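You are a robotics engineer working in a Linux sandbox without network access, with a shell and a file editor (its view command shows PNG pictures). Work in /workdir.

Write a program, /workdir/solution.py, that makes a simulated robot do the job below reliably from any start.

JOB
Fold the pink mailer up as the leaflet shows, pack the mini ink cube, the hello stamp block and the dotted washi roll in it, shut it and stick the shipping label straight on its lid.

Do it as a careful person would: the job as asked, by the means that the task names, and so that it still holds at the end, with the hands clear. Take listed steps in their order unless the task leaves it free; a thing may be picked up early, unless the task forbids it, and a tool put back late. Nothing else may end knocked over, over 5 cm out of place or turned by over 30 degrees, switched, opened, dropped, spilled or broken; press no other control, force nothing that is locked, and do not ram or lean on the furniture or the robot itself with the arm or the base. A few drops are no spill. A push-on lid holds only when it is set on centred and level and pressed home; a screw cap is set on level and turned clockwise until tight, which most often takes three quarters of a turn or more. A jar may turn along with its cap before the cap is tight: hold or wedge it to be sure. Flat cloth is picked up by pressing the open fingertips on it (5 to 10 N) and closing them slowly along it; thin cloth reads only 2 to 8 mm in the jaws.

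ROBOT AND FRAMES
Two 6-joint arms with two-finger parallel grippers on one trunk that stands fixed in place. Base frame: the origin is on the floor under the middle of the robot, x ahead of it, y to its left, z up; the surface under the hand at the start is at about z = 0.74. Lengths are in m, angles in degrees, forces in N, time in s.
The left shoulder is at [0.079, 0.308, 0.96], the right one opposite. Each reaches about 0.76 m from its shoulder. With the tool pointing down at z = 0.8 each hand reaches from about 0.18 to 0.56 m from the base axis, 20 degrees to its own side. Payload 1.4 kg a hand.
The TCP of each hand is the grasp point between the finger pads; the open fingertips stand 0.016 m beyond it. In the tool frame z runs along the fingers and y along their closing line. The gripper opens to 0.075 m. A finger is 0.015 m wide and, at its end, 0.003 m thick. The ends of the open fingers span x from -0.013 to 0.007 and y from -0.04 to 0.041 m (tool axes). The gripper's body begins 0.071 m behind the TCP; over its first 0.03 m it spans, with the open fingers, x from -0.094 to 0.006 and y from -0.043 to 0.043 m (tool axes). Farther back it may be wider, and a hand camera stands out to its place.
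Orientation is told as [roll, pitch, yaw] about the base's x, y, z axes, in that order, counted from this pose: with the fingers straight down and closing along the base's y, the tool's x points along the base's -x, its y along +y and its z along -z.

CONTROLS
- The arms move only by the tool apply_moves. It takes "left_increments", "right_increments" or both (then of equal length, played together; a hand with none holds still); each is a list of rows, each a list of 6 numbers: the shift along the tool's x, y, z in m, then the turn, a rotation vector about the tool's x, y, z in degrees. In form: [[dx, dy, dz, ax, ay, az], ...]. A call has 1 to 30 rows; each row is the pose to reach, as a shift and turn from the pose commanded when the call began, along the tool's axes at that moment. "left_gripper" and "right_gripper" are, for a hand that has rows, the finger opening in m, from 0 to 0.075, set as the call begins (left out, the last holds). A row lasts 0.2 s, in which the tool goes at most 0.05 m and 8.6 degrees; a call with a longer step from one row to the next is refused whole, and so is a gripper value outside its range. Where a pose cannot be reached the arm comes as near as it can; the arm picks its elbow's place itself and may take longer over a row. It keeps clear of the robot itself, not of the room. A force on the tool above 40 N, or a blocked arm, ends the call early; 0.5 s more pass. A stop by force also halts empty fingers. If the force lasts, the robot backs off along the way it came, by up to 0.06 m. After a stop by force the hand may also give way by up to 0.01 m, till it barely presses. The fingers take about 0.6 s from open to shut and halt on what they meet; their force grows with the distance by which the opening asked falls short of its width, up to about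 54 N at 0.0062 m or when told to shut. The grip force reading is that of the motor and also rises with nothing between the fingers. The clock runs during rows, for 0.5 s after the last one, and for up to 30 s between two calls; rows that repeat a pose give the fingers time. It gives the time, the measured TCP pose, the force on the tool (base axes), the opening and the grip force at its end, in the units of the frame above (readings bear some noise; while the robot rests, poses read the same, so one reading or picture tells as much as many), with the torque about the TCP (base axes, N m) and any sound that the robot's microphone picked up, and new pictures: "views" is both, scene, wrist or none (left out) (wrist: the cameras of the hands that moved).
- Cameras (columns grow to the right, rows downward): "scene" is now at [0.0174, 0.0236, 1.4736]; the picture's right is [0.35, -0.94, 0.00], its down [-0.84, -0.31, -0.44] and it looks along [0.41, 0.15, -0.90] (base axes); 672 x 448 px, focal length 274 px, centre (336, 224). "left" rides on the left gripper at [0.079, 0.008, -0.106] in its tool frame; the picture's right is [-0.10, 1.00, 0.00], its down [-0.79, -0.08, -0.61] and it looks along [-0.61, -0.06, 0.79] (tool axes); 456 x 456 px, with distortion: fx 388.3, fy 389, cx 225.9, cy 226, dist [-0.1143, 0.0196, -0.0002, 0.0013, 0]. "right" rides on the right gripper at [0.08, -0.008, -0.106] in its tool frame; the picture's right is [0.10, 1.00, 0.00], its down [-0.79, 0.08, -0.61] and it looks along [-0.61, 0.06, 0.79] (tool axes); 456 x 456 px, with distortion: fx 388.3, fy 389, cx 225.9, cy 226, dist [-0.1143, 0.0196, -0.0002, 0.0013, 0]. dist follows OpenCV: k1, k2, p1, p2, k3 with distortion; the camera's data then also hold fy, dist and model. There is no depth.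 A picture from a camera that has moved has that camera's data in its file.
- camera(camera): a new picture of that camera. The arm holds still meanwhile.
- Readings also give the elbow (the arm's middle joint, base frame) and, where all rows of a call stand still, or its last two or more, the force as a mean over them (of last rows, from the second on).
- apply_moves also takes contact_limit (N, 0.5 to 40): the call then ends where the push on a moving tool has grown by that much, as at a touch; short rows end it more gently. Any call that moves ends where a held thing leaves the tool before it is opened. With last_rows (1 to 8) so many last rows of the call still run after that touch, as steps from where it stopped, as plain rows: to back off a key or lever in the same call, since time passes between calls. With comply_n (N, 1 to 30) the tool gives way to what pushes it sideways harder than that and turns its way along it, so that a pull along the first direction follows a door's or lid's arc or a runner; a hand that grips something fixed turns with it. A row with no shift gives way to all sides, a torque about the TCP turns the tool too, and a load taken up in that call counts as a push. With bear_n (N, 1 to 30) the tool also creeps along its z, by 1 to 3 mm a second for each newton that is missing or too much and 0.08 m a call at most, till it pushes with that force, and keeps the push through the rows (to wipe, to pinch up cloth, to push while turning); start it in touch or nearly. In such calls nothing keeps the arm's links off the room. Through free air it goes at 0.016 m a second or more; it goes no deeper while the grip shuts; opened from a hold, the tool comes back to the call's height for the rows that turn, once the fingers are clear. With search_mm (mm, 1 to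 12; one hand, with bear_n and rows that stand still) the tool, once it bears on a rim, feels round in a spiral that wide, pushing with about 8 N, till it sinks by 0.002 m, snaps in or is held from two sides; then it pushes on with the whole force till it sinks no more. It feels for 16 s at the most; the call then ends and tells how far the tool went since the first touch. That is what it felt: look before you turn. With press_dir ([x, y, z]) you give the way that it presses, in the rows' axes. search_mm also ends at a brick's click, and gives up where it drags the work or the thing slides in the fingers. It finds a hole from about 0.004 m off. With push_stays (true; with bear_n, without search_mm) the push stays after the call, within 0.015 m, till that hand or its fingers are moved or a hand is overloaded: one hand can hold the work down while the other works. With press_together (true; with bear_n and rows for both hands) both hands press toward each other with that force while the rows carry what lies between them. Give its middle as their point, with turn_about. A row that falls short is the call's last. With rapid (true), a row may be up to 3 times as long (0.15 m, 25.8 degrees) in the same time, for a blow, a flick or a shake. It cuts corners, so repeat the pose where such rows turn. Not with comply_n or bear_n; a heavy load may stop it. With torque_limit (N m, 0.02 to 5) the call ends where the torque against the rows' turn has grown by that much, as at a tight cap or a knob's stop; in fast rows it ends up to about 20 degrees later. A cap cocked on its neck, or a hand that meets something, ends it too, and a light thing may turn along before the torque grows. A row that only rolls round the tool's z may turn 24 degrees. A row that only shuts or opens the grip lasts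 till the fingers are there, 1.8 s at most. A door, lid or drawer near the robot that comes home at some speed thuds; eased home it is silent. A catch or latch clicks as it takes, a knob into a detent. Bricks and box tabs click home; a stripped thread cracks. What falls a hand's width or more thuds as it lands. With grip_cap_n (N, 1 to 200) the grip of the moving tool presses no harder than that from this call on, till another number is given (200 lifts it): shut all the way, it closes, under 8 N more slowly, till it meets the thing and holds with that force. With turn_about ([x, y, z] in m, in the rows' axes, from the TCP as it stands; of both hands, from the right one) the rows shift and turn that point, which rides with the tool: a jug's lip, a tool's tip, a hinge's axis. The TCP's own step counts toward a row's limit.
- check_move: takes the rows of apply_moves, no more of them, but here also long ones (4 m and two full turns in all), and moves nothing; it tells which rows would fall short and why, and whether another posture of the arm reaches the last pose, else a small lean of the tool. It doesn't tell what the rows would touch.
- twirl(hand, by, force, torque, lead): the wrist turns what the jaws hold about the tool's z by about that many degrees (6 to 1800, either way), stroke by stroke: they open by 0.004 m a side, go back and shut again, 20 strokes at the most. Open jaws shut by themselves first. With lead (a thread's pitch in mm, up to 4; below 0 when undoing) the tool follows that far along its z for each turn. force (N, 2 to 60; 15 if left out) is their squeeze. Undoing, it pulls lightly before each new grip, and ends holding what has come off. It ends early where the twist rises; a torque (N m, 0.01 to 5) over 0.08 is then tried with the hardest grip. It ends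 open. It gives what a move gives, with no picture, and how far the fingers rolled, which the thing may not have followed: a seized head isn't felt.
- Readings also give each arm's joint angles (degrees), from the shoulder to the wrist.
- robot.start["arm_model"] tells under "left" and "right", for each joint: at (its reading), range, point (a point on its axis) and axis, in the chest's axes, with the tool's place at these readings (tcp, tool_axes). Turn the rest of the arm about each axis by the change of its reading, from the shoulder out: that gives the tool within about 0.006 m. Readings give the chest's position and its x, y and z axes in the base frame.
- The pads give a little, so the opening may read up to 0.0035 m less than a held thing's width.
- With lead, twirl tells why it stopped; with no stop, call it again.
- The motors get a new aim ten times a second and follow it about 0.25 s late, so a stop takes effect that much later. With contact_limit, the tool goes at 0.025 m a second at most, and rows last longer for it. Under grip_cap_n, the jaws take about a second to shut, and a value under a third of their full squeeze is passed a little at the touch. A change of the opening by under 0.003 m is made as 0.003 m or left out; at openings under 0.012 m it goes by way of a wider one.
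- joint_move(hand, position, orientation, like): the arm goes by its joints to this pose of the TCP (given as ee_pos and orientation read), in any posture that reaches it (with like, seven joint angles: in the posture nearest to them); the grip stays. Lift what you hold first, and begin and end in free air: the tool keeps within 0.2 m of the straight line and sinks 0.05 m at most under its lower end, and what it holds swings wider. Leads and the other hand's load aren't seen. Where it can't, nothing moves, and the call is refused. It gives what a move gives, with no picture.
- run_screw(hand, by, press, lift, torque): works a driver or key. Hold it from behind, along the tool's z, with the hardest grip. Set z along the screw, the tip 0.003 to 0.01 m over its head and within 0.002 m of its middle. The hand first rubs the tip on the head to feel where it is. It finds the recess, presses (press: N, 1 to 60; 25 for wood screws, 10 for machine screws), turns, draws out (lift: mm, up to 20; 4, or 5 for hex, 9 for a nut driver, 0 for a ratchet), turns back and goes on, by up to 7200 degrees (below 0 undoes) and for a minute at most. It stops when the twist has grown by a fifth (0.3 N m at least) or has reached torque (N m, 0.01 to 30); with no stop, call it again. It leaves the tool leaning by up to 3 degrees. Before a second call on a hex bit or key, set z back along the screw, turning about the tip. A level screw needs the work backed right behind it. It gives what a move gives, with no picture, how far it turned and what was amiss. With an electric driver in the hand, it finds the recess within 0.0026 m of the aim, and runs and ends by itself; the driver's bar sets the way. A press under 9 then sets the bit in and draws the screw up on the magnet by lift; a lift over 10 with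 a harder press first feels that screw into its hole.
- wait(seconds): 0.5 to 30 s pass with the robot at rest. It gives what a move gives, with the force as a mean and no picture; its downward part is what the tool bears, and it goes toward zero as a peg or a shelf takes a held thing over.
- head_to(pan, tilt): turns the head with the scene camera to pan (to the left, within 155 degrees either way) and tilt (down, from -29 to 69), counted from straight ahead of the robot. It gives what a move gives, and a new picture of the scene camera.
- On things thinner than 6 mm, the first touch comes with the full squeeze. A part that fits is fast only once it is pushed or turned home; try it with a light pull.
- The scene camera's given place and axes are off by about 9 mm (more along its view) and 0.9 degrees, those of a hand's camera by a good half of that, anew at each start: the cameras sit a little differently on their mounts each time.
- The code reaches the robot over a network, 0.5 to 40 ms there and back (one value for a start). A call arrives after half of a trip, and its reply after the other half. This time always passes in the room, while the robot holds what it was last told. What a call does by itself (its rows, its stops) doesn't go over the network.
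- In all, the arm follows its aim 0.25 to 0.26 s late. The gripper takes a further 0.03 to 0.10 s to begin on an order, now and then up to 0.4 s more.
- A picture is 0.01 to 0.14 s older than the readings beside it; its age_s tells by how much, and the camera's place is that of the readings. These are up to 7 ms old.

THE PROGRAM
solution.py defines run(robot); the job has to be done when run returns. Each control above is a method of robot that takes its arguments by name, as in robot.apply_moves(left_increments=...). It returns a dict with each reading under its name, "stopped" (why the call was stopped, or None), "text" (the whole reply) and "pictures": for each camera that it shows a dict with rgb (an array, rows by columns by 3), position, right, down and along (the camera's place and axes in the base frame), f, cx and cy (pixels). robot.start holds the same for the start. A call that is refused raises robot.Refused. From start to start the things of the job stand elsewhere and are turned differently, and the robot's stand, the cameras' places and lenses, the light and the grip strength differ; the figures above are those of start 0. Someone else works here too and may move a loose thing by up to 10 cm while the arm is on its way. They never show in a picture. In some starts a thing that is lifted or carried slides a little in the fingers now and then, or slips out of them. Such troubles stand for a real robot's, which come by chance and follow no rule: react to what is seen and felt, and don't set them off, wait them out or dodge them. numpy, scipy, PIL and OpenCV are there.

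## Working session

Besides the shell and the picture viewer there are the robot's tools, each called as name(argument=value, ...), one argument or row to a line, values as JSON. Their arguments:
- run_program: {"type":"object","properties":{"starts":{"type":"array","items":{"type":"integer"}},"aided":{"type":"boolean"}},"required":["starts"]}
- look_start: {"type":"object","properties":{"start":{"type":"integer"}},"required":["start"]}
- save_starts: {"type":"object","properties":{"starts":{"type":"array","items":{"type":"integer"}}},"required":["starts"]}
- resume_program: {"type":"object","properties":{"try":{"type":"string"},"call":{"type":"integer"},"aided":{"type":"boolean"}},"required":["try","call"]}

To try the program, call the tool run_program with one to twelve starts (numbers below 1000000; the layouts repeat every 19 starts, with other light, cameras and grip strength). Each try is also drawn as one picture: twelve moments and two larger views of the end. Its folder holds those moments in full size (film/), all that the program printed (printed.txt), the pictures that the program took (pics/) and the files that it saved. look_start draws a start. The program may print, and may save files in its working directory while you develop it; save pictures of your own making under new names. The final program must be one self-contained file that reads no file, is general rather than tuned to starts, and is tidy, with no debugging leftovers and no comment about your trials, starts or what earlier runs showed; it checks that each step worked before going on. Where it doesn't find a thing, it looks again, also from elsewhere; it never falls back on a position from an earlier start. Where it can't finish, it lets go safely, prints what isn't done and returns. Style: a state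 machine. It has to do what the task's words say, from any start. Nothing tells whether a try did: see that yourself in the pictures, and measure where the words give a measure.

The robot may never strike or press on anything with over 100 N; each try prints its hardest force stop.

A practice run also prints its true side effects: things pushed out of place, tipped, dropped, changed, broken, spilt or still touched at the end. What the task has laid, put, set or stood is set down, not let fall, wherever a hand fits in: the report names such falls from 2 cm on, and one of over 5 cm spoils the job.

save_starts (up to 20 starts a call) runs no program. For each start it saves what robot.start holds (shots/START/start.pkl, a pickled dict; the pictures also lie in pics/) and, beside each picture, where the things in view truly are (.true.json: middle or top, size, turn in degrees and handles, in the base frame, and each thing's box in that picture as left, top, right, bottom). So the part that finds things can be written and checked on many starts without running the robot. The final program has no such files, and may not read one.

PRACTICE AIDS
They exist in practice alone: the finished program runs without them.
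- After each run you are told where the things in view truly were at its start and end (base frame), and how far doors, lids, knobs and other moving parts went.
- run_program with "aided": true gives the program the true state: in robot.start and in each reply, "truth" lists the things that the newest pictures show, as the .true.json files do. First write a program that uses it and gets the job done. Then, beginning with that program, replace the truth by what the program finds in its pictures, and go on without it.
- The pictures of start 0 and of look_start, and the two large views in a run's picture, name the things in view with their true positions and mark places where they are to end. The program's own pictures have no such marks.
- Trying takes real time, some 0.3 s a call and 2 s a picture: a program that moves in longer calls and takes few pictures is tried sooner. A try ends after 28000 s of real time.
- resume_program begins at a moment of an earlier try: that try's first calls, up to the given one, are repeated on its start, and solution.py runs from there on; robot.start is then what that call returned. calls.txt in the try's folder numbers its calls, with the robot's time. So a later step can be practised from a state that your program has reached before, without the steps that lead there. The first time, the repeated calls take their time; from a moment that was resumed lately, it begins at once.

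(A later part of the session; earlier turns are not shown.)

```bash
cd /workdir && W=200 dev/lg 92.140 644 790 | grep -vE "travel|find|let_go|back_off|hold_front|pinch" | sed -E 's/(teal|tan|purple):[-0-9,]+( t[0-9]+)?//g; s/agr ([0-9.]+).*(lid=[^ ]*) (flap=[^ ]*).*(lw=[^ ]*).*(rw=[^ ]*)/\1 \2 \3 \4 \5/' | cut -c1-140
```

```text
[644] look s box [363.2  31.2   1.4] T366,33,1 agr 0.94 305 front=90(88) back=90 lid=-1 flap=1~4 lo=89(90) lt=81(80) li=98(99) lfe=90(89) lb
== 644 wing right f0 t=883.1
[648] look ls box [362.4  31.    1.5] T366,33,1 0.94 lid=-2(0) flap=1~4(1) lw=2~2(0) rw=
[657] look rs box [366.2  32.    1.4] T369,34,1 agr 0.90 87/166 front=90(90) back=90(89) lid=-2 flap=1~4 lo=89(90) lt=81(80) li=98(99) lfe=9
[658] bend_far r[71 -104 102] e[-1.2 -0.9 0.7] F[0 0 -0] g0.0/43 W13/7 back:87 ro:90 :T369,34,2
[659] bend_far r[41 -37 108] e[4 2.8 4.6] F[1 0 0] g0.0/43 W14/6 back:88 lid:-6 rw:158
[661] bend_far r[54 -148 112] e[0.1 0.9 0.9] F[-0 0 -0] g0.0/43 W15/7 back:89 rw:94
[664] look lrs box [366.   32.6   2.3] T369,34,2 agr 0.87 41/74/147 front=90(90) back=90(89) lid=-2(-2) flap=1~4 lo=89(90) lt=81(80) li=98(9
== 664 wing left f0 t=926.7
[674] look rs box [366.4  32.7   1.3] T370,34,2 agr 0.88 35/245 front=90(90) back=90(89) lid=-2(-1) flap=2~4 lo=89 lt=81 li=98 lfe=90 lbe=90
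[683] look ls box [369.5  31.5   1.8] T373,34,2 z1 t0 agr 0.90 92/209 front=90(90) back=90(89) lid=-2 flap=1~4 lo=89(90) lt=81(80) li=98 lfe
[684] bend_far l[72 104 99] e[-1.2 0.9 -2.8] F[0 0 1] g0.0/43 W3/11 back:93 lo:90
[685] bend_far l[48 69 104] e[11.5 29.5 0.9] F[0 -5 -1] g0.0/43 W9/10 front:89 back:89 lid:-4 lw:102 :T375,32,0   
[687] bend_far l[54 148 113] e[0.3 -1.1 1.1] F[-0 -0 -0] g0.0/43 W8/12 front:90 back:90 lo:89 lw:60 :T375,31,0 z1 t0  
[690] look lrs box [371.4  29.9   0.1] T375,31,0 z1 t0 agr 0.80 94/22/174 front=90(90) back=90(90) lid=-2(1) flap=1~4 lo=89(89) lt=81(80) li
== 690 tuck_flap left f0 t=974.0
[693] look ls box [372.5  30.    0.8] T375,31,0 z1 t0 agr 0.88 64/173 front=89(90) back=90(90) lid=-2 flap=1~4(1) lo=89 lt=81 li=98 lfe=90 l
[694] fold_tuck_flap l[50 42 172] e[-1.6 0.1 -0.5] F[0 0 0] g40.1/0 W3/11 back:91
[699] fold_tuck_flap l[57 42 158] e[-3.2 -0.2 0.2] F[4 -2 -1] g2.5/26 W4/10 front:89 back:87 lid:-9 flap:80 :T375,31,0  
[701] fold_tuck_flap l[54 42 167] e[-0.9 -0.3 -0.7] F[0 -0 -0] g2.5/26 W6/12 back:88 lid:-5 flap:44
[702] fold_tuck_flap l[54 42 167] e[-1 -0.4 -0.7] F[0 -0 -0] g36.5/0 W3/11 back:89 lid:-1
[703] fold_tuck_flap l[55 98 168] e[0.1 0.8 0.2] F[1 -1 -1] g36.5/0 W2/11 :T375,31,0 z1 t0  
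[706] look lrs box [372.3  30.1  -0.2] T375,31,0 z1 t0 agr 0.82 44/25/195 front=89(89) back=90(89) lid=-2 flap=44~3(44) lo=89 lt=81 li=98 lf
== 706 shut left f0 t=1001.1
[715] look rs box [373.4  30.7   0.2] T374,32,0 agr 0.83 58/260 front=89(89) back=90(89) lid=-2(-1) flap=44~4(44) lo=89 lt=81 li=98 lfe=90 l
[716] press_on r[10 -78 66] e[-0.1 0.6 1.1] F[0 -0 -0] g0.0/46 W3/1 
[720] press_on r[8 -81 56] e[-2.1 -1.5 -0.5] F[0 1 -2] g0.0/46 W4/7 rfe:90
[721] press_on r[8 -79 56] e[-2.4 -0 -0.4] F[0 3 -17] g0.0/46 W2/18 
[725] look ls box [372.5  30.3  -0.3] T374,32,0 agr 0.89 95/261 front=89(89) back=90(89) lid=-2(-1) flap=44~5(44) lo=89 lt=81 li=98 lfe=90 l
[726] steer_lid l[53 -4 203] e[-2.3 1.2 -2.3] F[0 0 0] g44.5/0 W5/18 rbe:90
[730] steer_lid l[18 -6 158] e[-1.8 -0.4 -0 ] F[1 -0 -3] g44.5/0 W6/18 back:91 lid:10 flap:88 :T375,32,0
[731] steer_lid l[16 -6 148] e[0.8 -0.4 1.4] F[1 -0 -4] g44.5/0 W4/18 lid:13 flap:101
[732] steer_lid l[3 -4 134] e[0.8 0.9 1.1] F[2 -0 -4] g41.2/0 W6/19 lid:18 flap:110
[733] steer_lid l[1 -6 131] e[12.3 -1.1 12.4] F[1 -1 -6] g36.1/2 W5/19 lid:21 flap:118 lw:59
[734] steer_lid l[-1 -7 129] e[9.7 -1.8 10.6] F[1 -1 -7] g35.9/1 W6/18 lid:23 flap:117 lw:58
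[735] steer_lid l[-2 -7 129] e[9.6 -1.7 10.4] F[0 -1 -6] g35.9/1 W7/20 
[736] steer_lid l[-2 -7 128] e[9.3 -1.8 10.2] F[0 -1 -6] g35.9/1 W4/19 lw:57
!! shut: the lid does not come down with its flap bent in
== 736 shut left f1 t=1036.1
[747] look lrs box [372.3  30.2   1. ] T375,32,1 agr 0.88 113/71/339 front=88(89) back=90(91) lid=11(10) flap=89~3(70) lo=89 lt=81 li=98 lfe
[751] look rs box [373.4  31.    0.4] T375,32,1 agr 0.88 43/328 front=88(89) back=90(91) lid=12(10) flap=50~4(70) lo=89 lt=81 li=98 lfe=90 l
[752] press_on r[8 -79 64] e[-1.9 0.5 -0.1] F[0 -0 0] g0.0/46 W4/2 
[756] press_on r[6 -80 56] e[-3.7 -0.6 -0.2] F[1 0 -2] g0.0/46 W4/6 rfe:90
[757] press_on r[7 -79 56] e[-3.5 0.2 -0.5] F[1 2 -17] g0.0/46 W4/22 
[760] look ls box [372.2  30.8   0.5] T375,32,1 agr 0.90 103/308 front=88(89) back=90(91) lid=10(10) flap=51~5(70) lo=89 lt=81 li=98 lfe=90 
[761] steer_lid l[23 -3 193] e[-2 2.3 -2.9] F[0 -0 0] g45.0/0 W4/19 
[765] steer_lid l[-14 -2 127] e[2.5 3.5 -0.7] F[1 -0 -2] g45.0/0 W6/19 front:88 back:90 flap:112
[766] steer_lid l[-9 -2 124] e[2.7 3.6 0.5] F[1 -1 -3] g45.0/0 W6/19 lid:9 flap:124
[767] steer_lid l[-8 -2 122] e[1.9 3.4 1.3] F[1 -1 -4] g41.0/0 W5/20 lid:11 flap:128
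[768] steer_lid l[-12 -2 114] e[-0.9 3.5 -4 ] F[0 0 -2] g35.2/1 W4/20 back:92 lid:13 flap:132 lo:89
[769] steer_lid l[-25 9 91] e[-5.1 14.8 -13.7] F[1 -0 -0] g35.2/0 W3/19 front:90 lid:9 flap:75
[770] steer_lid l[-24 6 85] e[1.3 11.7 -7.5] F[0 -0 0] g35.2/0 W2/21 
[771] steer_lid l[-25 5 77] e[3.2 10.5 -5.2] F[-0 0 1] g35.2/0 W2/20 
[772] steer_lid l[-27 3 63] e[4.6 8.1 -2.7] F[-0 0 1] g35.2/0 W2/20 
[773] steer_lid l[-35 4 61] e[-4.1 9.7 -9.4] F[-1 0 0] g35.2/0 W4/19 front:89
[774] press_lid l[-49 8 53] e[-10.2 13.6 -15.3] F[-1 1 2] g52.1/0 W3/21 li:92
[775] press_lid l[-68 23 25] e[-26.6 28.6 -27.2] F[-0 1 1] g52.1/0 W1/20 
[776] press_lid l[-75 33 15] e[-33.8 38.7 -37 ] F[-2 2 -1] g52.4/2 W5/20 front:88 lo:90 rfe:91
[778] press_lid l[-50 7 36] e[-8.6 12.3 -16.2] F[-2 2 8] g52.1/0 W3/20 front:89 lo:89
[779] press_lid l[-40 -3 92] e[0.9 2.1 -0.1] F[-0 -1 -0] g52.1/0 W2/19 lid:7
[784] look lrs box [372.1  31.3   0.5] T375,32,1 agr 0.87 118/38/262 front=87(89) back=90(89) lid=-2(0) flap=89~3(68) lo=89 lt=81 li=98 lfe=
!! shut: the lid does not stay shut
== 784 shut left f2 t=1092.1
```

```bash
cd /workdir && dev/py - <<'E'
from ed import *
redef("def bend_far(",'''def bend_far(hand, pose, push, start, end, way_in):
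    """Leads a small panel from one angle to another, harder where it resists, holds it there and lets it spring back."""
    hand.approach(shifted(pose(start - 20), way_in))
    hand.go(shifted(pose(start - 20), 18 * EY), pose(start - 20))
    angles, effort = np.linspace(start - 10, end, int((end - start) / 10) + 2), 1.0
    for stage in [angles[angles < 75], *angles[angles >= 75, None]]:
        for _ in range(3 * bool(len(stage))):
            hand.go(*map(pose, stage), push=[effort * vec(*push(angle)) for angle in stage])
            stage = stage[-1:]
            lag = -hand.miss() @ unit(vec(*push(stage[0])))
            effort = np.clip(effort + (lag - 4) / 12, 1, 3)
            if lag < 7:
                break
    bent = norm(hand.miss()) < 15
    hand.dwell(8)
    hand.go(*map(pose, range(140, 9, -10)), shifted(pose(0), way_in), speed=80)
    require(bent, "the card did not follow the finger")
''')
E
dev/py dev/build.py dev from=92.140:664 until=tuck_flap
```

```text
(no output)
```

resume_program(
  try="092_start140",
  call=664,
  aided=true,
)

```text
start 140: the program ran to its end; ended at 979 s after 36 calls; force stops 0; side effects: km box front is still touched; picture: runs/093_start140/film.png
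truly, at the start (base frame, m): pink mailer middle [0.256, 0.02, 0.75], turned -90.0 degrees; mini ink cube middle [0.497, 0.242, 0.758], turned 91.0 degrees; pink mailer inside top [0.26, 0.02, 0.752], turned -90.0 degrees; hello stamp block middle [0.347, 0.23, 0.758], turned -2.0 degrees; dotted washi roll middle [0.482, 0.121, 0.757], turned -74.0 degrees; shipping label middle [0.344, -0.296, 0.824], turned -90.0 degrees; pink mailer right outer wall middle [0.255, -0.09, 0.75], turned to 0.0 degrees (shut 90.0, open 0.0); pink mailer right wall top middle [0.255, -0.12, 0.75], turned to -0.0 degrees (shut 90.0, open 0.0); pink mailer right back ear middle [0.332, -0.083, 0.75], turned to 0.0 degrees (shut 90.0, open 0.0); pink mailer right inner wall middle [0.254, -0.149, 0.75], turned to -0.0 degrees (shut 90.0, open 0.0); pink mailer right front ear middle [0.178, -0.082, 0.75], turned to -0.0 degrees (shut 90.0, open 0.0); pink mailer back wall middle [0.334, 0.019, 0.75], turned to -0.0 degrees (shut 90.0, open 0.0); green project mat middle [0.331, 0.019, 0.744], turned -90.0 degrees; pink mailer front wall middle [0.178, 0.021, 0.75], turned to 0.0 degrees (shut 90.0, open 0.0); pink mailer right lid wing middle [0.41, -0.072, 0.75], turned to 0.0 degrees (shut 90.0, open 0.0); pink mailer lid middle [0.41, 0.019, 0.75], turned to -0.0 degrees (shut 90.0, open 0.0)
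truly, at the end (base frame, m): pink mailer middle [0.366, 0.033, 0.75], turned -88.0 degrees; mini ink cube middle [0.352, 0.064, 0.761], turned 92.0 degrees; pink mailer inside top [0.37, 0.034, 0.752], turned -88.0 degrees; hello stamp block middle [0.351, 0.001, 0.761], turned 1.0 degrees; dotted washi roll middle [0.395, 0.04, 0.76], turned -83.0 degrees; shipping label middle [0.344, -0.296, 0.824], turned -90.0 degrees; pink mailer front wall middle [0.314, 0.032, 0.777], turned to 89.8 degrees (shut 90.0, open 0.0); pink mailer right wall top middle [0.368, -0.047, 0.804], turned to 79.9 degrees (shut 90.0, open 0.0); pink mailer right inner wall middle [0.368, -0.043, 0.779], turned to 99.2 degrees (shut 90.0, open 0.0); pink mailer right outer wall middle [0.368, -0.05, 0.777], turned to 89.5 degrees (shut 90.0, open 0.0); green project mat middle [0.331, 0.02, 0.744], turned -90.0 degrees; pink mailer left lid wing middle [0.399, 0.104, 0.855], turned to 95.8 degrees (shut 90.0, open 0.0); pink mailer right lid wing middle [0.403, -0.036, 0.855], turned to 94.1 degrees (shut 90.0, open 0.0); pink mailer back wall middle [0.418, 0.035, 0.777], turned to 89.2 degrees (shut 90.0, open 0.0); pink mailer left wall top middle [0.364, 0.114, 0.804], turned to 80.0 degrees (shut 90.0, open 0.0); pink mailer left back ear middle [0.393, 0.114, 0.776], turned to 89.4 degrees (shut 90.0, open 0.0)
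truly, parts that move: pink mailer right outer wall turns from 90 (shut) to 0 (open) degrees: 0 at the start, 0 to 90.5 on the way, 89.5 at the end; pink mailer right wall top turns from 90 (shut) to 0 (open) degrees: -0 at the start, -0.3 to 99.2 on the way, 79.9 at the end; pink mailer right back ear turns from 90 (shut) to 0 (open) degrees: 0 at the start, -1.1 to 154.1 on the way, 89.4 at the end; pink mailer right inner wall turns from 90 (shut) to 0 (open) degrees: -0 at the start, -0 to 110.4 on the way, 99.2 at the end; pink mailer right front ear turns from 90 (shut) to 0 (open) degrees: -0 at the start, -0 to 153.9 on the way, 89.4 at the end; pink mailer back wall turns from 90 (shut) to 0 (open) degrees: -0 at the start, -0 to 143 on the way, 89.2 at the end; pink mailer front wall turns from 90 (shut) to 0 (open) degrees: 0 at the start, 0 to 91.2 on the way, 89.8 at the end; pink mailer right lid wing turns from 90 (shut) to 0 (open) degrees: 0 at the start, 0 to 158.4 on the way, 94.1 at the end
```

```bash
cd /workdir && G="bend_far|look|!!" W=200 dev/lg 93 0 999 | sed -E 's/(teal|tan|purple):[-0-9,]+( t[0-9]+)?//g; s/agr.*(lw=[^ ]*).*/\1/' | cut -c1-130
```

```text
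[674] look rs box [366.   32.7   1.2] T369,34,2 lw=2~2
[683] look ls box [363.1  31.8   1.5] T366,34,1 agr 0.92 84/212 front=90(90) back=90(89) lid=-2 flap=2~4 lo=89(89) lt=81(80) li=98
[684] bend_far l[71 104 98] e[-1.8 1 -3.4] F[0 0 1] g0.0/46 W5/11 back:88
[685] bend_far l[24 93 102] e[6 0.1 1.9] F[-2 -1 -0] g0.0/46 W7/11 front:91 lo:90 lbe:90 lw:47 rbe:90 :T366,34,2 z2 t2   
[686] bend_far l[22 87 102] e[5.9 1 1.1] F[-1 -2 0] g0.0/46 W6/11 lw:59 
[687] bend_far l[20 80 103] e[5.3 -0 1.1] F[-1 -1 1] g0.0/46 W6/11 lw:76 :T366,34,2 z2 t1   
[688] bend_far l[19 74 104] e[4.3 0.7 1.8] F[-0 -2 0] g0.0/46 W6/11 front:90 lw:89 :T366,34,2 z1 t1  
[689] bend_far l[18 69 102] e[2.7 2.5 -1 ] F[0 -2 1] g0.0/46 W5/11 back:89 lw:98 :T366,34,2   
[690] bend_far l[19 61 102] e[0.7 1.2 -1.3] F[0 -1 1] g0.0/46 W3/11 back:91 lid:-2 lw:112 :T366,34,1
[691] bend_far l[23 54 104] e[1.8 -0.1 0.9] F[0 -1 1] g0.0/46 W3/11 back:89 lid:-3 lw:126 rbe:89
[692] bend_far l[28 48 105] e[2.6 -0.2 1.5] F[0 -0 1] g0.0/46 W5/11 lid:-4 lw:138 
[693] bend_far l[34 42 106] e[3 -1.8 2 ] F[-1 1 2] g0.0/47 W5/11 lw:149
[694] bend_far l[41 38 107] e[3.9 -1.3 3.7] F[1 -0 0] g0.0/46 W7/10 lid:-5 lw:160
[696] bend_far l[54 149 111] e[0.2 0.1 -0.5] F[-0 -0 -0] g0.0/45 W4/10 lo:89 lw:96 :T366,33,1
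[699] look lrs box [362.3  31.8   1.3] T366,33,1 lw=94~3(96)
```

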